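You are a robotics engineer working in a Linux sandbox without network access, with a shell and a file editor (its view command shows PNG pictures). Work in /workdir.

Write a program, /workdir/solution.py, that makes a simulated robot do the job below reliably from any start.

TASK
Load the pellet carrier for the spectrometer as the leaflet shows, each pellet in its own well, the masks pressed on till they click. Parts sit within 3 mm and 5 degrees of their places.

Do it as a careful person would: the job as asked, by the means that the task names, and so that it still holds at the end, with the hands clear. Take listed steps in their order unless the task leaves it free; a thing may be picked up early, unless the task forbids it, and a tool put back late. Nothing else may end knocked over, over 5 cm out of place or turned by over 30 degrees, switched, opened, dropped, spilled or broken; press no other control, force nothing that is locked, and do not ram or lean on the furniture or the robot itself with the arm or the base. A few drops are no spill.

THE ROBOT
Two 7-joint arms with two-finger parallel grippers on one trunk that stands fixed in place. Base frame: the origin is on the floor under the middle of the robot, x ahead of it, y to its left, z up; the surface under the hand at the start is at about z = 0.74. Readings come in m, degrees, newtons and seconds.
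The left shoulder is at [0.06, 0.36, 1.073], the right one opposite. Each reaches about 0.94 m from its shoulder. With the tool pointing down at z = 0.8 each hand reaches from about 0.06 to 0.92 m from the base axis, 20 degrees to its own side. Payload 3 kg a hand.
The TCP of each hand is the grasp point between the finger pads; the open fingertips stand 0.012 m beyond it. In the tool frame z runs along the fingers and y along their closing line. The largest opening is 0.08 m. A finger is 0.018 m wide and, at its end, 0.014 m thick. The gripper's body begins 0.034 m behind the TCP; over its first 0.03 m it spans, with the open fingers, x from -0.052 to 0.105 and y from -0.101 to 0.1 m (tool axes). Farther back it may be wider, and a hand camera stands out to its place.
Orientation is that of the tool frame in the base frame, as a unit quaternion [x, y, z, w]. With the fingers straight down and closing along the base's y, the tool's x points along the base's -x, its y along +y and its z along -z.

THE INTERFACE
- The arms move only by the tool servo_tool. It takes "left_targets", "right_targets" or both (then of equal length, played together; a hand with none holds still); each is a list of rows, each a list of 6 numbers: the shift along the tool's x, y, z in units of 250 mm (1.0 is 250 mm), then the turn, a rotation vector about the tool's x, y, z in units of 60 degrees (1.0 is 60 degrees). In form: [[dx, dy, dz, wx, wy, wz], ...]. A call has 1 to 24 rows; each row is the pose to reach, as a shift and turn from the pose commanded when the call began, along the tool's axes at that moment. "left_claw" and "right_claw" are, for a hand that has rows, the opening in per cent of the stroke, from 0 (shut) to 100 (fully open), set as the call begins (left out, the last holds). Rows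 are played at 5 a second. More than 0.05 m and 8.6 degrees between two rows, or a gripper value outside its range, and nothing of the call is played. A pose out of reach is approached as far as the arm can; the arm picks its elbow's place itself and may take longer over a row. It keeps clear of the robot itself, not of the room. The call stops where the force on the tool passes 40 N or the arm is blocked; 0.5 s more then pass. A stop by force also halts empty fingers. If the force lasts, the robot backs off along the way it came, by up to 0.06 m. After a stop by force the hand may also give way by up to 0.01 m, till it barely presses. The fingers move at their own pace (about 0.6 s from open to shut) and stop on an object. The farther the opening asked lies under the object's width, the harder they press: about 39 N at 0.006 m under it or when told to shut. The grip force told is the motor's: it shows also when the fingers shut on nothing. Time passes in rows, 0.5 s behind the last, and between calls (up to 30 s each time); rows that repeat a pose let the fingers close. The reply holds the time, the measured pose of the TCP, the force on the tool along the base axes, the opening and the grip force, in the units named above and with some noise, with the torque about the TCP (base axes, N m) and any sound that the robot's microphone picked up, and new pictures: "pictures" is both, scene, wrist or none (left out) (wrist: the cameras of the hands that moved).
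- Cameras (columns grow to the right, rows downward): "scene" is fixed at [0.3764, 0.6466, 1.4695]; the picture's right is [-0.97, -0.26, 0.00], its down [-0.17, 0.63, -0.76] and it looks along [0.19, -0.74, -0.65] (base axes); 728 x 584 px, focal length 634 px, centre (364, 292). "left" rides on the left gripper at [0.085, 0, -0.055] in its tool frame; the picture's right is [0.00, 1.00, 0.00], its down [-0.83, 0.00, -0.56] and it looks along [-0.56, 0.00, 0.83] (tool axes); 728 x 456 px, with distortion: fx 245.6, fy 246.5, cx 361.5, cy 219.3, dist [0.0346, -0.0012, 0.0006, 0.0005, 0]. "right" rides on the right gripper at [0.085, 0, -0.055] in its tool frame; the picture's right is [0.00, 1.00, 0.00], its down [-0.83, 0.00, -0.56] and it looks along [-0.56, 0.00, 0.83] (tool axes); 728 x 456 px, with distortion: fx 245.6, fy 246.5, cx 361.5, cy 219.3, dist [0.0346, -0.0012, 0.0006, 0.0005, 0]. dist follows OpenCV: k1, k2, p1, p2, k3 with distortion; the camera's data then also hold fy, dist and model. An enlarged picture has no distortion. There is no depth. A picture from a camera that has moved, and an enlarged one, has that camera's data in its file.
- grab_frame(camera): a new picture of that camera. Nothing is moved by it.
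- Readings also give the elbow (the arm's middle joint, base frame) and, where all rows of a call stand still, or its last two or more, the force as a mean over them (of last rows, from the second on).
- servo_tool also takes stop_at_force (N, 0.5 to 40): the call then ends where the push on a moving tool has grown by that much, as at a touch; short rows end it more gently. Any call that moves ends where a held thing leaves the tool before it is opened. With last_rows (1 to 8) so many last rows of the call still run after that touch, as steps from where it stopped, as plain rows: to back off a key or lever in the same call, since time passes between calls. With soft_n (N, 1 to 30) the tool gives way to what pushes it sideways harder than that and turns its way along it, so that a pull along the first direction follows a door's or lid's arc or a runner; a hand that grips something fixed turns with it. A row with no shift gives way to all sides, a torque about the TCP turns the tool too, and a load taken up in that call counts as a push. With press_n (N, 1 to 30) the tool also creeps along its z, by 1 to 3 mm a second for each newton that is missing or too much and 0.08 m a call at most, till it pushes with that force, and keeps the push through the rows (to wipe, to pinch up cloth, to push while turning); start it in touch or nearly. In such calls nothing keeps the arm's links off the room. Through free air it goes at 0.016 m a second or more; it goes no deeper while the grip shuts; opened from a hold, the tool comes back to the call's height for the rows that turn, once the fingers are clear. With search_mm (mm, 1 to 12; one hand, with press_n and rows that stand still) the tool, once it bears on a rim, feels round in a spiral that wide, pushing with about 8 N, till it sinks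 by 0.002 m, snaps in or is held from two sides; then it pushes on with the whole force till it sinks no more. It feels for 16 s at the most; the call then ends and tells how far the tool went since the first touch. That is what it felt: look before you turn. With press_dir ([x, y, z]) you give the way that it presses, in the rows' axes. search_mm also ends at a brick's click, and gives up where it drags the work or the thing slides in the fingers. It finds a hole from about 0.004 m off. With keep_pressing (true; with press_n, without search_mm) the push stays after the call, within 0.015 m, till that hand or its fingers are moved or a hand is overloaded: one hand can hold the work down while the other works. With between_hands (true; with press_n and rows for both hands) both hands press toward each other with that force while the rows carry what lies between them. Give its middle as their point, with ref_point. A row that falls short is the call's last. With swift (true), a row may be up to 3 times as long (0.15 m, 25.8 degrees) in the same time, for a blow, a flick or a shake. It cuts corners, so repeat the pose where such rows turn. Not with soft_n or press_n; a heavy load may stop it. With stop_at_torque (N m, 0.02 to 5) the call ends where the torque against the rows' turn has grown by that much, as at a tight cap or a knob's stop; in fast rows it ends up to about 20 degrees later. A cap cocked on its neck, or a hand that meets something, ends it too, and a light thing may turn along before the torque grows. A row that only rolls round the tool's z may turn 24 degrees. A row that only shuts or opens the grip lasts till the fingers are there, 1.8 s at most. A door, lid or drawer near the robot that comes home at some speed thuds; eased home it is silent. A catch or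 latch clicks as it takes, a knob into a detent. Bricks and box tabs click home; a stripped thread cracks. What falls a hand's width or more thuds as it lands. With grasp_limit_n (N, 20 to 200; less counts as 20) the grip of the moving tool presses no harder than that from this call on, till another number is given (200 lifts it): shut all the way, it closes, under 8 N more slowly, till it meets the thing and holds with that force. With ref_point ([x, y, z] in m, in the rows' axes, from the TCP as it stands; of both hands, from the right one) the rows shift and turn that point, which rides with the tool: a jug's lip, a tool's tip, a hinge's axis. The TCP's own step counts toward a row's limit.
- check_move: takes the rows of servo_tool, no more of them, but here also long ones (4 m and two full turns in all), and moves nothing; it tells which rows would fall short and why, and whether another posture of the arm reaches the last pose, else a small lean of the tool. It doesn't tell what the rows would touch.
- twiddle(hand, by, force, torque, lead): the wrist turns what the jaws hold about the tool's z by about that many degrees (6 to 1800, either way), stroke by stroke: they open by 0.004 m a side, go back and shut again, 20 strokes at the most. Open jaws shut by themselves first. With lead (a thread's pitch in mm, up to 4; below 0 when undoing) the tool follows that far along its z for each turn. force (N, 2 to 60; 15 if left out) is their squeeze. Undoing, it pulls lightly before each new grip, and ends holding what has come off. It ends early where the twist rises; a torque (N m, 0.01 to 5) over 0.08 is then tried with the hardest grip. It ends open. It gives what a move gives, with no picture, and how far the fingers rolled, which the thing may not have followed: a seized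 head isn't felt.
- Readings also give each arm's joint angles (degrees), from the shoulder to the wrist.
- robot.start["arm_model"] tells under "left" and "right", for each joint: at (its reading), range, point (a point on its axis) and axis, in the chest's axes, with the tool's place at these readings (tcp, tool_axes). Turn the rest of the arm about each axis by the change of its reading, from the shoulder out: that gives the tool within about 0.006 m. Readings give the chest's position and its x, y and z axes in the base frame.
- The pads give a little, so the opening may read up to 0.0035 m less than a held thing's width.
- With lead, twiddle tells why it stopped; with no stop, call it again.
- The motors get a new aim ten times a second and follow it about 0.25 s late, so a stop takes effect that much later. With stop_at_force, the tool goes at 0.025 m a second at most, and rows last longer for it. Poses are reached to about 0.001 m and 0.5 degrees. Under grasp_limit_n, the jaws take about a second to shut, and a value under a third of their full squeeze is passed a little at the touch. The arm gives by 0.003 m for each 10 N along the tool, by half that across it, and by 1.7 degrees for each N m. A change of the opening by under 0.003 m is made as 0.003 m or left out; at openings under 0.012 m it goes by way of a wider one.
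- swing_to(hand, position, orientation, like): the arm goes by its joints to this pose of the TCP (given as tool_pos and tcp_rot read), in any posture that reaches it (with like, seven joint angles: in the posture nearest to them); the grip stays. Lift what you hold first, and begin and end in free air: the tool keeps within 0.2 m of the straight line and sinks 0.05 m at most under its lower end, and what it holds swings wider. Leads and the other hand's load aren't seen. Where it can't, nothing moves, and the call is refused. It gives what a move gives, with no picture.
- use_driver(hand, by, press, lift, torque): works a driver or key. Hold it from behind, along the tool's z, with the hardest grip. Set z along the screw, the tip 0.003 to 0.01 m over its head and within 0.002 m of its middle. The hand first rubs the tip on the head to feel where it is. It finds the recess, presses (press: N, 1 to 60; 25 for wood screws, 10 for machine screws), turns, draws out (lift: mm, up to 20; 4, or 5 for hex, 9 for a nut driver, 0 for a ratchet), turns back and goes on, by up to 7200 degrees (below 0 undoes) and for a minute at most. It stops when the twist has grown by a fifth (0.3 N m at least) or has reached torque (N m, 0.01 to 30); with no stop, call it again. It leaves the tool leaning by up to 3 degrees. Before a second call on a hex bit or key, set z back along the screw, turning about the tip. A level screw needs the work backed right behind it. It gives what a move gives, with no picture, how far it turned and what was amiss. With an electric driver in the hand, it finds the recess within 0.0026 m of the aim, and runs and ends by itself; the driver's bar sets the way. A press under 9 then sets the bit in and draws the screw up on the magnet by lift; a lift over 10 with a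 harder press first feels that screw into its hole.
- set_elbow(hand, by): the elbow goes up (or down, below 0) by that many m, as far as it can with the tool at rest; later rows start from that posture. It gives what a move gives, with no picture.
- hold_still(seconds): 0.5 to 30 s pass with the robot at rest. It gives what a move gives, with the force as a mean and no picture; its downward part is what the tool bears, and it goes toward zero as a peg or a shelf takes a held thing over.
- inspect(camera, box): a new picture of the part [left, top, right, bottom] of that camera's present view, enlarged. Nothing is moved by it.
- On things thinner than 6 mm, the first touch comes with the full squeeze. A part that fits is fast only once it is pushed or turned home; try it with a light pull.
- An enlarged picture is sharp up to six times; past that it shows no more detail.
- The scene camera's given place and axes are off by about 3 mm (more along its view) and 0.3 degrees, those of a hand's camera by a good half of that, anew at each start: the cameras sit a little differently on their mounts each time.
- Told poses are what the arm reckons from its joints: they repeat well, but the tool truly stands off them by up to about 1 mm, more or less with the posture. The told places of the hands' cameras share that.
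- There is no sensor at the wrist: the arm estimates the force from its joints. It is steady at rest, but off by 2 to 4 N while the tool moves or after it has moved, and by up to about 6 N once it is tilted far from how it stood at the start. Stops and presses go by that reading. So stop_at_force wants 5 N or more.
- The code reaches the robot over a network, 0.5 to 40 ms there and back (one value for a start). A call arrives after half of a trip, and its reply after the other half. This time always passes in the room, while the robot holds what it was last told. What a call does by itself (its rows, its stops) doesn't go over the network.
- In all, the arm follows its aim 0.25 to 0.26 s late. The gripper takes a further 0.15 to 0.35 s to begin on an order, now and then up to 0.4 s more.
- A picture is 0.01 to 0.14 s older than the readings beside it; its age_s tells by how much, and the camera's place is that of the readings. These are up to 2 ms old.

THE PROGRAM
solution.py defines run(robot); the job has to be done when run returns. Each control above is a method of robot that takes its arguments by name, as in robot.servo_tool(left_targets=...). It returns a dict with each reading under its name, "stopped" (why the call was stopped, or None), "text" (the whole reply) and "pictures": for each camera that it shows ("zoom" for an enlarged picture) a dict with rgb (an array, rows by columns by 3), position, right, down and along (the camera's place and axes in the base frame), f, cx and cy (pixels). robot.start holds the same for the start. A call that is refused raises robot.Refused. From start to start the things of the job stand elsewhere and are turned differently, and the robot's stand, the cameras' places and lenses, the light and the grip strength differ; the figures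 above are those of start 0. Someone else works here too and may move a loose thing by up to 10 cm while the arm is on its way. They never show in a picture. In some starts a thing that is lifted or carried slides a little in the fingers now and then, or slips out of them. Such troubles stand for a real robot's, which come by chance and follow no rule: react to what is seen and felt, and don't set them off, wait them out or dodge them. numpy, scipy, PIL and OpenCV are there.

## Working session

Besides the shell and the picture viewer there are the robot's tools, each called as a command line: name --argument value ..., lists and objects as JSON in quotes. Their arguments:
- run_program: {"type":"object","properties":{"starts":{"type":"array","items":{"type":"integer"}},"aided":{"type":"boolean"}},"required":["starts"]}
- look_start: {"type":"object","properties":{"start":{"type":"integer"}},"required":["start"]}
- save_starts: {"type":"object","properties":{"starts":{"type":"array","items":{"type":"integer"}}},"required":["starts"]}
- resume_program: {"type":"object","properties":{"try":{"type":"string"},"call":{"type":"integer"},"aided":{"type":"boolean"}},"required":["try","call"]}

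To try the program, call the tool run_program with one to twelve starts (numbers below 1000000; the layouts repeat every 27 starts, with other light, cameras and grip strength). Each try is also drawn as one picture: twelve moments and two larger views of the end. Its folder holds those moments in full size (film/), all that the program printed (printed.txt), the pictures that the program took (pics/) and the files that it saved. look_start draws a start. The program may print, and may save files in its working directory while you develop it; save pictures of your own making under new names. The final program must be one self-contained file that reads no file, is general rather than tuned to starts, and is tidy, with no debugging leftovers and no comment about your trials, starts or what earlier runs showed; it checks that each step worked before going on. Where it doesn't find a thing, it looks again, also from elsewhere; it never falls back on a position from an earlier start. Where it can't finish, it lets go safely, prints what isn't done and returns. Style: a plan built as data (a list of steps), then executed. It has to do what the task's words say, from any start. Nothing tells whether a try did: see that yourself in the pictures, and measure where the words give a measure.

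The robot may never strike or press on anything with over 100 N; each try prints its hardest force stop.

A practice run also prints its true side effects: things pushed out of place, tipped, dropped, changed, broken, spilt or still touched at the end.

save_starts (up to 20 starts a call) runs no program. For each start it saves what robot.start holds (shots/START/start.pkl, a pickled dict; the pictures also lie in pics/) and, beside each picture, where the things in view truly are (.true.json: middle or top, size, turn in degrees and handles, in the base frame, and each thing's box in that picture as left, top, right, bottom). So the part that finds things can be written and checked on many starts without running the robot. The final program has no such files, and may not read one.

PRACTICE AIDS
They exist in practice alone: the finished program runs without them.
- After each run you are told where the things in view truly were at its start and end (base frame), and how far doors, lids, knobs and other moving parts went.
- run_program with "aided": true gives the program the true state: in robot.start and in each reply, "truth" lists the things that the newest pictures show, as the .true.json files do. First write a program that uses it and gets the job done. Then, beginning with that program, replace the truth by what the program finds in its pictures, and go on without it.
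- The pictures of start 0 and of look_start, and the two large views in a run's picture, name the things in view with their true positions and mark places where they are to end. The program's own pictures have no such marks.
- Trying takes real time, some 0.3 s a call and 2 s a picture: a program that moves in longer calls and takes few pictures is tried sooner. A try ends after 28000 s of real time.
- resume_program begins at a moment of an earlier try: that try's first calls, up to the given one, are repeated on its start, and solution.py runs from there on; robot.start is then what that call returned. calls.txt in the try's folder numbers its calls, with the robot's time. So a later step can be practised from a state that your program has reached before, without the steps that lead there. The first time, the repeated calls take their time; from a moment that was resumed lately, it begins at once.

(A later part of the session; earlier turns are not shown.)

View /tmp/m.png

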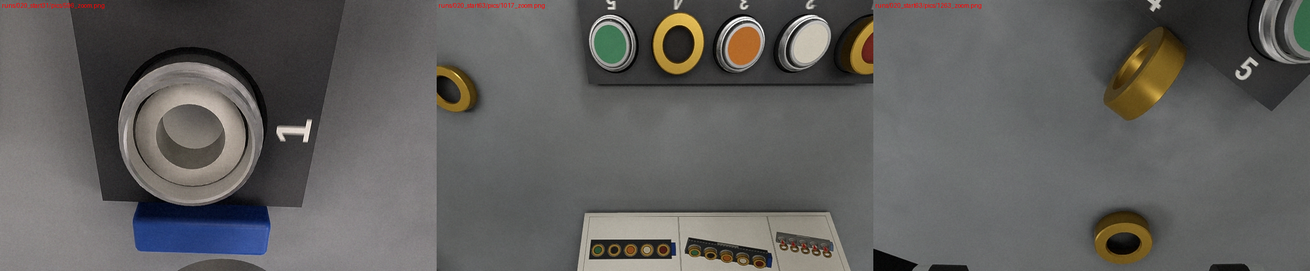

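```bash
cd /workdir && ls && cat mk.sh && wc -l src/*.py && cat src/a_head.py src/b_vision.py
```

```text
base.py
cal0.npy
cal1.npy
cases
cs.py
dbg.py
dev.py
ev.sh
exp1.py
exp2.py
exp3.py
exp4.py
exp5.py
exp6.py
g1.py
g2.py
g3.py
g4.py
g5.py
g6.py
g7.py
g8.py
g9.py
geo.py
mk.sh
mkcases.py
mont.py
pel.pkl
pics
rows.pkl
runs
sb.sh
shots
solution.py
src
src_v1
start0
t1.py
t10.py
t11.py
t12.py
t13.py
t14.py
t15.py
t16.py
t17.py
t18.py
t19.py
t2.py
t20.py
t21.py
t22.py
t23.pkl
t23.py
t24.py
t25.py
t3.py
t4.py
t5.py
t6.py
t7.py
t8.py
t9.py
truth.py
worlds.pkl
wt.py
x1.py
x2.py
x3.py
x4.py
x5.py
x7.py
zs.py
#!/bin/bash
# mk.sh [extra dev files]: build solution.py
cd /workdir; cat src/[a-z]_*.py "$@" > solution.py; python -c "import ast;ast.parse(open('solution.py').read())"; python -m pyflakes solution.py 2>/dev/null | head
  123 src/a_head.py
  258 src/b_vision.py
  288 src/c_find.py
  236 src/d_hand.py
  218 src/e_plan.py
  413 src/f_job.py
 1536 total
"""Load the spectrometer's pellet carrier as its leaflet shows.

Five steel holders go into the wells, a spacer ring into each holder, the five
pellets onto the rings and a mask over each pellet, pressed on till it clicks.
Everything is found with the hand cameras. Lengths are in m and angles in
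degrees; heights are counted from the table top.
"""
from collections import Counter
from copy import copy
from dataclasses import dataclass, field, replace
from functools import cached_property, partial
from itertools import combinations, islice, permutations, product

import cv2
import numpy as np
from scipy.ndimage import maximum_filter
from scipy.optimize import least_squares
from scipy.spatial.transform import Rotation

MM = 0.001
TABLE_Z = 0.74
UP = np.array([0.0, 0.0, 1.0])
norm = np.linalg.norm


def heading(angle):
    """The level unit vector that points this many degrees left of ahead."""
    return np.array([np.cos(np.radians(angle)), np.sin(np.radians(angle)), 0.0])


def bearing(vector):
    return np.degrees(np.arctan2(vector[1], vector[0]))


def wrapped(angle):
    return (angle + 180) % 360 - 180


def unit(vectors):
    return vectors / norm(vectors, axis=-1, keepdims=True)


def frames(normals):
    """Axes (as columns) whose third ones are these normals."""
    side = unit(np.cross(UP, normals) + [0, 1e-9, 0])
    return np.stack([np.cross(side, normals), side, normals], axis=-1)


def at_height(point, height):
    return np.array([point[0], point[1], TABLE_Z + height])


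def apart(a, b):
    """The level distance between two points."""
    return float(np.hypot(a[0] - b[0], a[1] - b[1]))


class Setback(Exception):
    """Something did not go as planned; the message says what was seen or felt."""


# ---------------------------------------------------------------- the things

class Shape:
    """A turned part. Its section, edges and top face are (radius, height) in mm."""

    def __init__(self, name, section, edges, face, reversible=False):
        self.name, self.reversible = name, reversible
        self.edges = np.array(edges) * MM
        self.face = np.array(face) * MM
        self.radius, self.height = np.max(section, axis=0) * MM
        self.section = np.zeros((400, 400), np.uint8)
        cv2.fillPoly(self.section, [np.round(np.array(section) * 10).astype(np.int32)], 1)
        self.section = cv2.erode(self.section, np.ones((5, 5), np.uint8))

    def contains(self, points):
        """Which of these points, in the part's own frame, lie in its material."""
        radius = np.round(np.hypot(points[..., 0], points[..., 1]) * 1e4).astype(int)
        height = np.round(points[..., 2] * 1e4).astype(int)
        return (height > 0) & (self.section[height.clip(0, 399), radius.clip(0, 399)] > 0)


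WELL = Shape(
    "well",
    section=[(0, 0), (38, 0), (38, 21), (27.1, 21), (25.6, 19.5), (25.6, 9), (0, 9)],
    edges=[(27.1, 21), (25.6, 19.5), (25.6, 9)],
    face=(29, 32, 21))
HOLDER = Shape(
    "holder",
    section=[(0, 0), (24.2, 0), (25, 0.8), (25, 21.4), (24.4, 22), (23, 22), (23, 29.4),
             (22.4, 30), (21.2, 30), (20.5, 29.2), (20.5, 4), (0, 4)],
    edges=[(21.2, 30), (22.4, 30), (20.5, 29.2), (22.9, 29.4), (24.9, 21.4), (23, 22), (25, 0.8), (24.2, 0)],
    face=(21.4, 22.2, 30))
SPACER = Shape(
    "spacer",
    section=[(11.9, 0), (19, 0), (20, 1), (20, 17), (19, 18), (11.9, 18)],
    edges=[(11.9, 18), (19, 18), (20, 17), (20, 1), (19, 0), (11.9, 0)],
    face=(13.5, 17.5, 18), reversible=True)
PELLET = Shape(
    "pellet",
    section=[(0, 0), (19, 0), (20, 1), (20, 13), (19, 14), (0, 14)],
    edges=[(16.4, 14), (19, 14), (20, 13), (20, 1), (19, 0), (16.4, 0)],
    face=(2, 13, 14), reversible=True)
MASK = Shape(
    "mask",
    section=[(24, 0), (26, 0), (26, 16), (25, 17), (16.1, 17), (15, 15.8), (15, 14.3),
             (23.3, 14.3), (23.3, 1)],
    edges=[(16.1, 17), (25, 17), (26, 16), (15, 15.8), (15, 14.3), (26, 0)],
    face=(17.5, 23.5, 17))
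PARTS = (HOLDER, SPACER, PELLET, MASK)

# The height of each shape's foot in a loaded well.
SEAT = {WELL: 0.0, HOLDER: 9 * MM, SPACER: 13 * MM, PELLET: 31 * MM, MASK: 31 * MM}
WELLS, WELL_PITCH = (1, 2, 3, 4, 5), 68 * MM
GRIP_MIDDLE, GRIP_HEIGHT = 179 * MM, 34 * MM
# The carrier's body and its grip, in mm from the third well: along, across and up.
CARRIER_BOXES = np.array([[(-171, -46, -50), (171, 40, 21)], [(-190, -36, -50), (-168, 32, 34)]]) * MM
LEAFLET_SLANT, LEAFLET_LEAN = 0.30, 30.0

# From well 1, at the blue grip: iron ore, limestone, bauxite, manganese ore, copper ore.
PELLET_ORDER = ("red", "white", "orange", "black", "green")


# -------------------------------------------------------------------- seeing

# The share of an outline that has to lie on edges of the picture for a thing to count as seen.
LEAST_SUPPORT = 0.33
# The share that is asked of a thing whose pose was not known before.
SURE_SUPPORT = 0.37


@dataclass(eq=False)
class Placed:
    """A shape somewhere: the middle of its foot and its axes."""
    shape: Shape
    foot: np.ndarray
    axes: np.ndarray = field(default_factory=lambda: np.eye(3))
    support: float = 0.0
    kind: str = ""

    def contains(self, points):
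        return self.shape.contains((points - self.foot) @ self.axes)

    def distance(self, points):
        """How far these points are from the cylinder that encloses it."""
        local = (points - self.foot) @ self.axes
        beside = np.hypot(local[..., 0], local[..., 1]) - self.shape.radius
        over = np.abs(local[..., 2] - self.shape.height / 2) - self.shape.height / 2
        return np.hypot(beside.clip(0), over.clip(0)) + np.maximum(beside, over).clip(None, 0)

    def turned_over(self):
        return replace(self, foot=self.top, axes=self.axes * [1, -1, -1])

    def facing(self, direction):
        """The same, with its top towards this direction if both its ends are alike."""
        return self.turned_over() if self.shape.reversible and self.axes[:, 2] @ direction < 0 else self

    @property
    def middle(self):
        return self.foot + self.shape.height / 2 * self.axes[:, 2]

    @property
    def top(self):
        return self.foot + self.shape.height * self.axes[:, 2]

    @property
    def lean(self):
        return float(np.degrees(np.arccos(np.clip(self.axes[2, 2], -1, 1))))


def is_seated(part, seat):
    return apart(part.foot, seat.foot) < 3.5 * MM and abs(part.foot[2] - seat.foot[2]) < 3 * MM and part.lean < 4


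def circles(rings, count):
    """Points on (radius, height) rings, and the tangents there."""
    angle = np.linspace(0, 2 * np.pi, count, endpoint=False)
    cos, sin = np.cos(angle), np.sin(angle)
    points = [np.stack([r * cos, r * sin, np.full(count, z)], axis=1) for r, z in rings]
    return np.concatenate(points), np.tile(np.stack([-sin, cos, 0 * cos], axis=1), (len(rings), 1))


def sample(image, pixels):
    """The image between its pixels; zero outside of it."""
    shape = pixels.shape[:-1] + image.shape[2:]
    if not pixels.size:
        return np.zeros(shape)
    flat = pixels.reshape(-1, pixels.shape[-2], 2).astype(np.float32)
    return cv2.remap(image, flat, None, cv2.INTER_LINEAR).reshape(shape)


def edge_field(rgb, blur):
    """Edge strength (0 to 1, thinned) times the cosine and sine of twice its direction."""
    smooth = cv2.GaussianBlur(np.sqrt(rgb.astype(np.float32) + 8), (0, 0), blur)
    gradient = cv2.Scharr(smooth, -1, 1, 0) / 32 + 1j * cv2.Scharr(smooth, -1, 0, 1) / 32
    doubled = (gradient ** 2).sum(axis=2)
    size = np.sqrt(np.abs(doubled)) + 1e-6
    faint = 3 * np.median(size[rgb.any(axis=2)]) + 0.05 / blur
    around = cv2.getStructuringElement(cv2.MORPH_ELLIPSE, (2 * round(2 * blur) + 1,) * 2)
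    doubled /= cv2.dilate(size, around) * (size + faint)
    return np.dstack([doubled.real, doubled.imag]).astype(np.float32)


def colour_name(rgb, table):
    """The name of a colour, judged against the table's grey in the same light."""
    relative = np.float32(rgb / table)
    hue, saturation, value = cv2.cvtColor(relative.reshape(1, 1, 3), cv2.COLOR_RGB2HSV)[0, 0]
    if saturation < 0.3:
        return "white" if value > 1.05 else "black" if value < 0.8 else "grey"
    for limit, name in ((14, "red"), (35, "orange"), (75, "brass"), (185, "green"), (280, "blue")):
        if hue < limit:
            return name
    return "red"


class View:
    """One picture without distortion, with the place of its camera."""

    def __init__(self, picture, mount=np.zeros(6), hides=None, grey=None):
        self.rgb = np.ascontiguousarray(picture["rgb"])
        self.smooth = cv2.GaussianBlur(self.rgb, (0, 0), 1.0)
        self.focal = picture["f"]
        self.centre = np.array([picture["cx"], picture["cy"]]) - 0.5
        self.told = (np.array(picture["position"]),
                     Rotation.from_matrix([picture[k] for k in ("right", "down", "along")]))
        self.hides = hides
        self.grey = grey
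        self.fields = {}
        self.remount(mount)

    def remount(self, mount):
        """Correct the told camera by a shift and a turn along its own axes."""
        position, axes = self.told
        self.origin = position + axes.inv().apply(mount[:3])
        self.axes = (Rotation.from_rotvec(mount[3:]) * axes).as_matrix()

    def project(self, points):
        local = (points - self.origin) @ self.axes.T
        return self.centre + self.focal * local[..., :2] / np.maximum(local[..., 2:], 1e-3)

    def shows(self, points, others=()):
        """Which points are in the picture, with neither a finger nor one of `others` in front."""
        pixels = self.project(points)
        shown = ((pixels > 3) & (pixels < np.array(self.rgb.shape[1::-1]) - 4)).all(axis=-1)
        back = unit(self.origin - points)
        for thing in others:
            rays = points[:, None] + back[:, None] * np.arange(0.5, 70, 0.7)[:, None] * MM
            shown &= ~thing.contains(rays).any(axis=1)
        if self.hides is not None:
            shown &= ~self.hides(points, self.origin)
        return shown

    def edges(self, blur):
        if blur not in self.fields:
            self.fields[blur] = edge_field(self.rgb, blur)
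        return self.fields[blur]

    def coarse_blur(self, point):
        """The blur, in pixels, that spreads an edge at this point over about a millimetre."""
        return round(float(np.clip(0.45 * self.focal * MM / norm(point - self.origin), 1.0, 2.5)), 1)

    def outline(self, part, others=(), count=60):
        """The part's edges that this view can see, in the part's own frame."""
        points, tangents = circles(part.shape.edges, count)
        shown = self.shows(part.foot + points @ part.axes.T, (part, *others))
        return points[shown], tangents[shown]

    def expected(self, points, tangents):
        """The pixels of edges through these points along these tangents, and their values in an edge field."""
        pixels = self.project(points)
        dx, dy = np.moveaxis(self.project(points + tangents * 0.1 * MM) - pixels, -1, 0)
        return pixels, np.stack([dy * dy - dx * dx, -2 * dx * dy], axis=-1) / (dx * dx + dy * dy + 1e-12)[..., None]

    def agreement(self, points, tangents, blur):
        """How well the picture has edges that run through these points along these tangents."""
        pixels, values = self.expected(points, tangents)
        return np.einsum("...k,...k", sample(self.edges(blur), pixels), values)

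    def without(self, things, blur):
        """A copy of this view that lacks, at this blur, the edges which these things account for."""
        edges, drawn = self.edges(blur), np.zeros_like(self.edges(blur))
        for thing in things:
            points, tangents = self.outline(thing, [other for other in things if apart(other.foot, thing.foot) < 0.01], 120)
            for pixel, value in zip(*self.expected(thing.foot + points @ thing.axes.T, tangents @ thing.axes.T)):
                cv2.circle(drawn, np.round(pixel).astype(int).tolist(), round(2 * blur), value.tolist(), -1)
        view = copy(self)
        view.fields = {blur: edges * (np.sum(edges * drawn, axis=2) < 0.8 * norm(edges, axis=2))[..., None]}
        return view

    def colours(self, part, inner, outer, height, others=()):
        """The colours on a flat ring round the part's axis, as far as it is in sight."""
        points = circles([(r, height) for r in np.linspace(inner, outer, 4)], 24)[0]
        points = part.foot + points @ part.axes.T
        return sample(self.smooth, self.project(points[self.shows(points, others)])) + 1.0

    def plan_view(self, grid, height):
        """The picture as if seen from straight above, true at this height; black where unseen."""
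        pixels = self.project(grid.points(height))
        image = np.maximum(sample(self.rgb, pixels), 1)
        image[((pixels < 1) | (pixels > np.array(self.rgb.shape[1::-1]) - 2)).any(axis=-1)] = 0
        return image


def fit(views, guess, shift, turn=(0, 0), others=()):
    """Move a guess, within +-shift mm along and +-turn about its axes, onto the pictures' edges."""
    outlines = [(view, *view.outline(guess, others)) for view in views]
    outlines = [outline for outline in outlines if len(outline[1]) >= 25]
    if not outlines:
        return replace(guess, support=0.0)
    pivot = UP * guess.shape.height
    span = np.r_[np.array(shift) * MM, np.radians(turn)]
    grain = np.r_[[MM] * 3, [MM / guess.shape.radius] * 2]
    coarse = views[0].coarse_blur(guess.foot)

    def poses(trials):
        turns = Rotation.from_rotvec(np.c_[trials[:, 3:], np.zeros(len(trials))]).as_matrix()
        axes = guess.axes @ turns
        return guess.foot + (trials[:, :3] + pivot) @ guess.axes.T - axes @ pivot, axes

    def scores(trials, blur, every=1):
        feet, axes = poses(trials)
        turned = axes.transpose(0, 2, 1)
        return np.hstack([view.agreement(feet[:, None] + points[::every] @ turned,
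                                         tangents[::every] @ turned, blur)
                          for view, points, tangents in outlines]).mean(axis=1)

    random = np.random.default_rng(0)
    count = int(np.clip(3 * np.prod(np.maximum(2 * span / grain, 1)), 200, 20000 / len(views) ** 2))
    trials = random.uniform(-span, span, (count, 5))
    kept = trials[np.argsort(-scores(trials, coarse, 3))[:12]]
    for step, blur, keep in ((0.8, coarse, 12), (0.5, coarse, 8), (0.35, 1.0, 6), (0.25, 1.0, 4),
                             (0.15, 1.0, 2), (0.1, 1.0, 1), (0.06, 1.0, 1), (0.04, 1.0, 1)):
        nudges = random.normal(size=(len(kept), 240 // len(kept), 5)) * step * grain
        nudges[:, 0] = 0
        trials = np.clip(kept[:, None] + nudges, -span, span)
        rated = scores(trials.reshape(-1, 5), blur).reshape(trials.shape[:2])
        order = np.argsort(-rated.max(axis=1))[:keep]
        kept = trials[order, rated.argmax(axis=1)[order]]
    feet, axes = poses(kept)
    return replace(guess, foot=feet[0], axes=axes[0], support=float(rated.max()))


def confirm(views, part, shift, least):
    """A part on the table, measured anew within `shift` mm; None unless it is there and the right way up."""
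    found = fit(views, part, (shift, shift, 1.5))
    if part.shape is MASK and fit(views, part.turned_over(), (shift, shift, 1.5)).support > found.support:
        return None
    return found if found.support > least else None


class Grid:
    """A patch of the table in cells of 1 mm: rows along x, columns along y."""

    def __init__(self, middle, half_size):
        self.low = np.array(middle[:2]) - half_size
        self.size = tuple(np.round(2 * np.ones(2) * half_size / MM).astype(int))

    def points(self, height):
        cells = np.indices(self.size).transpose(1, 2, 0)
        return np.dstack([self.low + cells * MM, np.full(self.size, TABLE_Z + height)])

    def place(self, cell, height=0.0):
        return at_height(self.low + np.array(cell) * MM, height)


def sightings(view, grid, shape, least, seat=0.0):
    """The places in the grid where the view has rings like the shape's top edges."""
    image = view.plan_view(grid, seat + shape.height)
    seen = cv2.erode(image[..., 0].clip(0, 1), np.ones((9, 9), np.uint8))
    if not seen.any():
        return []
    edges = edge_field(image, 1.0) * seen[..., None]
    radii = shape.edges[shape.edges[:, 1] > shape.height - 2 * MM, 0] / MM
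    row, column = np.mgrid[-32:33, -32:33]
    weight = sum(np.exp(-(np.hypot(row, column) - r) ** 2) for r in radii)
    kernel = weight / weight.sum() * np.exp(2j * np.arctan2(row, column))
    score = cv2.filter2D(edges[..., 0], -1, kernel.real) + cv2.filter2D(edges[..., 1], -1, kernel.imag)
    cells = np.argwhere((score == maximum_filter(score, 25)) & (score > least))
    return [Placed(shape, grid.place(cell, seat), support=float(score[tuple(cell)])) for cell in cells]
```

```bash
cd /workdir && cat src/c_find.py
```

```text
# ------------------------------------------------------------------- finding

@dataclass
class Carrier:
    """The foot of each of its wells, as last seen."""
    wells: dict

    @property
    def middle(self):
        return np.mean(list(self.wells.values()), axis=0)

    @property
    def along(self):
        """The level direction from well 1 to well 5."""
        return unit(sum((number - 3) * foot for number, foot in self.wells.items()))

    def distance(self, points):
        """How far these points are from its body and grip."""
        axes = np.array([self.along, np.cross(UP, self.along), UP])
        local = (points - self.middle) @ axes.T
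        return np.minimum(*(box_distance(local, low, high) for low, high in CARRIER_BOXES))


@dataclass
class Leaflet:
    """A sheet that leans back from its foot line; its prop stands behind it."""
    middle: np.ndarray
    back: np.ndarray
    half_width: float

    def distance(self, points):
        lean = np.radians(LEAFLET_LEAN)
        offset = points - self.middle
        behind, beside = offset @ self.back, np.abs(offset @ np.cross(UP, self.back))
        outside = np.stack([offset[..., 2] * np.sin(lean) - behind * np.cos(lean),
                            offset[..., 2] - LEAFLET_SLANT * np.cos(lean),
                            beside - self.half_width], axis=-1)
        return norm(outside.clip(0), axis=-1) + outside.max(axis=-1).clip(None, 0)

    def hides(self, point, eye):
        return bool((self.distance(np.linspace(point, eye, 60)) < 0).any())


def box_distance(points, low, high):
    """The distance of points from a box; below zero inside of it."""
    outside = np.maximum(np.array(low) - points, points - np.array(high))
    return norm(outside.clip(0), axis=-1) + outside.max(axis=-1).clip(None, 0)


def table_grey(views):
    return np.median(np.concatenate([view.rgb[::4, ::4].reshape(-1, 3) for view in views]), axis=0)


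def footprint(view):
    """The patch of the table that a wide view shows well enough."""
    ahead = view.axes[2] / -view.axes[2, 2] * (view.origin[2] - TABLE_Z)
    return Grid(view.origin + ahead * 0.8, 0.36)


def gathered(found, within):
    """Sightings of one thing merged into one that has all their support; the best first."""
    groups = []
    for part in sorted(found, key=lambda part: -part.support):
        group = next((g for g in groups if apart(g[0].foot, part.foot) < within), None)
        if group is None:
            groups.append([part])
        else:
            group.append(part)
    merged = [replace(group[0], foot=np.median([part.foot for part in group], axis=0),
                      support=sum(part.support for part in group)) for group in groups]
    return sorted(merged, key=lambda part: -part.support)


def find_carrier(views):
    """A row of rings on black, one pitch apart, with the blue grip at one end; or None."""
    found = []
    for view, (shape, least) in product(views, ((WELL, 0.42), (HOLDER, 0.33), (MASK, 0.5))):
        for ring in sightings(view, footprint(view), shape, least, SEAT[shape]):
            top = view.colours(Placed(WELL, at_height(ring.foot, 0)), *WELL.face)
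            if len(top) > 48 and np.percentile(top.max(axis=1) / view.grey.max(), 25) < 0.7:
                found.append(ring)
    rings = gathered(found, 6 * MM)
    feet = np.array([at_height(ring.foot, 0) for ring in rings])
    best, carrier = 0.0, None
    for (first, last), (low, high) in product(permutations(feet, 2), combinations(WELLS, 2)):
        if high - low < 2 or abs(apart(first, last) - (high - low) * WELL_PITCH) > 7 * MM:
            continue
        row = first + np.outer(np.array(WELLS) - low, unit(last - first)) * WELL_PITCH
        misses = norm(feet - row[:, None], axis=2)
        seen, nearest = misses.min(axis=1) < 6 * MM, misses.argmin(axis=1)
        if seen.sum() < 3:
            continue
        candidate = Carrier(dict(zip(WELLS, np.where(seen[:, None], feet[nearest], row))))
        grip = Placed(WELL, candidate.middle - GRIP_MIDDLE * candidate.along)
        patches = [(view.colours(grip, 0, 4 * MM, GRIP_HEIGHT), view.grey) for view in views]
        blue = sum(colour_name(np.median(patch, axis=0), grey) == "blue" for patch, grey in patches if len(patch))
        score = sum(rings[index].support for index in nearest[seen]) + blue
        if blue and score > best:
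            best, carrier = score, candidate
    return carrier


def find_leaflets(views, carrier):
    """The leaflets behind the carrier, by the long lines where table turns to paper."""
    grid = Grid(carrier.middle + [0.25, 0, 0], np.array([0.17, 0.75]))
    votes, looks = np.zeros(grid.size), np.zeros(grid.size)
    for view in views:
        image = cv2.blur(view.plan_view(grid, 0.0), (3, 3)) / view.grey
        before, after = np.roll(image, 5, axis=0), np.roll(image, -5, axis=0)
        seen = (np.roll(image, 9, axis=0).min(axis=2) > 0) & (np.roll(image, -9, axis=0).min(axis=2) > 0)
        paper = (after[..., 0] > 1.25 * before[..., 0]) & (before.min(axis=2) > 0.5)
        votes += cv2.dilate(np.uint8(seen & paper), np.ones((3, 1), np.uint8)) * seen
        looks += seen
    line = np.uint8(votes > 0.6 * np.maximum(looks, 1))
    line = cv2.morphologyEx(line, cv2.MORPH_CLOSE, np.ones((1, 15), np.uint8))
    line = cv2.morphologyEx(line, cv2.MORPH_OPEN, np.ones((1, 45), np.uint8))
    count, labels = cv2.connectedComponents(line)
    leaflets = []
    for label in range(1, count):
        x, y = (grid.low + np.argwhere(labels == label) * MM).T
        if np.ptp(y) > 0.12:
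            slope, offset = np.polyfit(y, x, 1)
            middle = (y.min() + y.max()) / 2
            leaflets.append(Leaflet(np.array([slope * middle + offset, middle, TABLE_Z]),
                                    heading(-np.degrees(np.arctan(slope))), np.ptp(y) / 2))
    leaflets.sort(key=lambda leaflet: -leaflet.half_width)
    return [leaflet for leaflet in leaflets if abs(leaflet.middle[0] - leaflets[0].middle[0]) < 0.06]


def recognise(view, part):
    """The kind of part that the colours of a sighting on the table speak for, or None."""
    shape = part.shape
    face = view.colours(part, *shape.face)
    around = view.colours(part, shape.radius + 5 * MM, shape.radius + 14 * MM, 0.0, [part])
    if len(face) < 90 or len(around) < 30:
        return None
    table = np.median(around, axis=0)
    if not 0.55 < table.mean() / view.grey.mean() < 1.3:
        return None
    colour = colour_name(np.median(face, axis=0), table)
    middle = np.median(view.colours(part, MM, 8 * MM, shape.height)) / np.median(face)
    if shape is MASK:
        return "mask" if colour in ("brass", "orange") and part.support > 0.48 else None
    if shape is SPACER:
        return "spacer" if colour == "white" and middle < 0.7 and part.support > 0.5 else None
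    if np.percentile(around.sum(axis=1), 92) > 1.3 * table.sum():
        return None
    if shape is HOLDER:
        return "holder" if colour == "white" else None
    low, high = np.percentile(face.sum(axis=1), [5, 95])
    plain = high - low < 0.25 * table.sum()
    return colour if plain and colour in PELLET_ORDER and part.support > 0.37 else None


def find_parts(views, carrier, leaflets):
    """The parts that stand upright on the table; the plainest shapes claim their places first."""
    parts = []
    for shape in (MASK, SPACER, PELLET, HOLDER):
        found = []
        for view in views:
            for part in sightings(view, footprint(view), shape, 0.33):
                if (carrier.distance(part.foot) > 12 * MM
                        and not any(leaflet.hides(part.foot, view.origin) for leaflet in leaflets)):
                    part.kind = recognise(view, part)
                    found += [part] if part.kind else []
        for part in gathered(found, 10 * MM):
            if all(apart(part.foot, other.foot) > 37 * MM for other in parts):
                parts.append(part)
    return parts


def unexplained(views, carrier, distance):
    """The places round the carrier where the views have edges, but `distance` knows of nothing."""
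    grid = Grid(carrier.middle + [0.05, 0, 0], np.array([0.33, 0.41]))
    edges, looks = np.zeros(grid.size), np.zeros(grid.size)
    for view in views:
        image = view.plan_view(grid, 0.01)
        seen = cv2.erode(image[..., 0].clip(0, 1), np.ones((9, 9), np.uint8))
        edges += norm(edge_field(image, 1.5), axis=2) * seen if seen.any() else 0
        looks += seen
    density = cv2.GaussianBlur(edges / np.maximum(looks, 1), (0, 0), 12)
    peaks = np.argwhere((density == maximum_filter(density, 51)) & (density > 1.25 * np.median(density[looks > 0])))
    return [place for place in map(grid.place, peaks) if distance(place[None]) > 15 * MM]


# -------------------------------------------- finding a part that has fallen

SEARCH_RADIUS = 0.09


def discs_at_edges(view, radius, place, blur, random, count=120000):
    """Centres and normals of discs round a place, at random, each touching an edge of the picture."""
    edges = view.edges(blur)
    strength = norm(edges, axis=2)
    cells = np.argwhere(strength >= min(0.55, strength.max()))
    cells = cells[random.integers(len(cells), size=count)]
    angle = np.arctan2(*edges[tuple(cells.T)].T[::-1]) / 2
    rays = unit(np.c_[(cells[:, ::-1] - view.centre) / view.focal, np.ones(count)] @ view.axes)
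    across = np.cross(rays, np.c_[-np.sin(angle), np.cos(angle), np.zeros(count)] @ view.axes)
    heights = TABLE_Z + random.uniform(0.0, 0.07, count)
    points = view.origin + rays * ((heights - view.origin[2]) / rays[:, 2])[:, None]
    normals = unit(unit(random.normal(size=(count, 3))) + 0.7 * UP)
    centres = points + random.choice([-radius, radius], (count, 1)) * unit(np.cross(normals, np.cross(normals, across)))
    fair = (np.sum(normals * rays, axis=1) < -0.25) & (norm((centres - place)[:, :2], axis=1) < SEARCH_RADIUS)
    return centres[fair][:30000], normals[fair][:30000]


def disc_support(views, rings, centres, normals, blur):
    """How well the views that these discs face have edges along their rings."""
    points, tangents = circles(rings, 14)
    turned = frames(normals).transpose(0, 2, 1)
    total, weight = 0.0, 0.5
    for view in views:
        facing = np.clip(5 * np.sum(normals * unit(view.origin - centres), axis=1), 0, 1)
        total += facing * view.agreement(centres[:, None] + points @ turned, tangents @ turned, blur).mean(axis=1)
        weight += facing
    return total / weight


def best_apart(centres, normals, support, cell, count):
    """The best discs, no two of them from one cell of this size and of like slope."""
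    order = np.argsort(-support)
    keys = np.round(np.c_[centres / cell, normals * 0.012 / cell])[order]
    order = order[np.sort(np.unique(keys, axis=0, return_index=True)[1])[:count]]
    return centres[order], normals[order]


def find_discs(views, rings, place, known):
    """Centres and normals of a part's end near a place, by the edges that no known thing accounts for."""
    blur, random = 1.5 * views[0].coarse_blur(place), np.random.default_rng(0)
    views = [view.without(known, blur) for view in views]
    found = []
    for view in views:
        centres, normals = discs_at_edges(view, rings[0, 0], place, blur, random)
        support = disc_support([view], rings, centres, normals, blur)
        centres, normals = best_apart(centres, normals, support, 4 * MM, 300)
        depths = view.origin + np.linspace(0.88, 1.12, 17)[:, None, None] * (centres - view.origin)
        best = np.argmax([disc_support(views, rings, layer, normals, blur) for layer in depths], axis=0)
        found.append(np.c_[depths[best, np.arange(len(best))], normals])
    centres, normals = np.hsplit(np.concatenate(found), 2)
    for step, cell, count in ((1.5, 3, 500), (1.2, 3, 300), (1.0, 4, 150), (0.7, 6, 60), (0.5, 12, 25)):
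        nudges = random.normal(size=(2, 16, *centres.shape)) * step * MM
        nudges[:, 0] = 0
        centres, normals = np.vstack(centres + nudges[0]), np.vstack(unit(normals + nudges[1] / rings.max()))
        support = disc_support(views, rings, centres, normals, blur)
        centres, normals = best_apart(centres, normals, support, cell * MM, count)
    return zip(centres, normals)


def find_tumbled(views, shape, place, known):
    """Poses that a part may have near a place, by the rings of its top and, if they differ, of its foot."""
    found = []
    for level, up in ((shape.height, 1), (0.0, -1))[:1 if shape.reversible else 2]:
        rings = (shape.edges[np.abs(shape.edges[:, 1] - level) < 1.5 * MM] - [0, level]) * [1, up]
        guesses = [Placed(shape, centre - level * normal, frames(up * normal))
                   for centre, normal in find_discs(views, rings, place, known)]
        guesses = [guess for guess in guesses if not sunk_into(guess, known)][:6]
        found += [fit(views, guess, (1.5, 1.5, 2), (4, 4), known).facing(UP) for guess in guesses]
    return [part for part in found if not sunk_into(part, known)]


def sunk_into(part, others):
    """Whether a part in this pose would lie partly within the table or one of the others."""
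    shape = part.shape
    points = circles([(shape.radius - 1.5 * MM, z) for z in np.linspace(3 * MM, shape.height - 3 * MM, 3)], 16)[0]
    points = part.foot + points @ part.axes.T
    inside = np.any([points[:, 2] < TABLE_Z, *(other.contains(points) for other in others)], axis=0)
    return inside.mean() > 0.15


def tumbled_kind(views, part):
    """The kind of part that the colours of a fallen part's ends speak for, or None."""
    shape = part.shape
    sole = shape.face[:2] if shape.reversible else shape.radius - np.array([1.6, 0.9]) * MM
    seen = [view.colours(part, *end, [part]) / view.grey for view, end in product(views, (shape.face, (*sole, 0.0)))]
    seen = [colours for colours in seen if len(colours) > 20]
    if not seen:
        return None
    colour = colour_name(np.median(np.concatenate(seen), axis=0), 1.0)
    if shape is MASK:
        return "mask" if colour in ("brass", "orange") else None
    if shape is not PELLET:
        return shape.name if colour in ("white", "grey", "black") else None
    if min(np.ptp(np.percentile(colours.mean(axis=1), [5, 95])) for colours in seen) > 0.25:
        return None
    return "white" if colour == "grey" and part.lean > 15 else colour
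```

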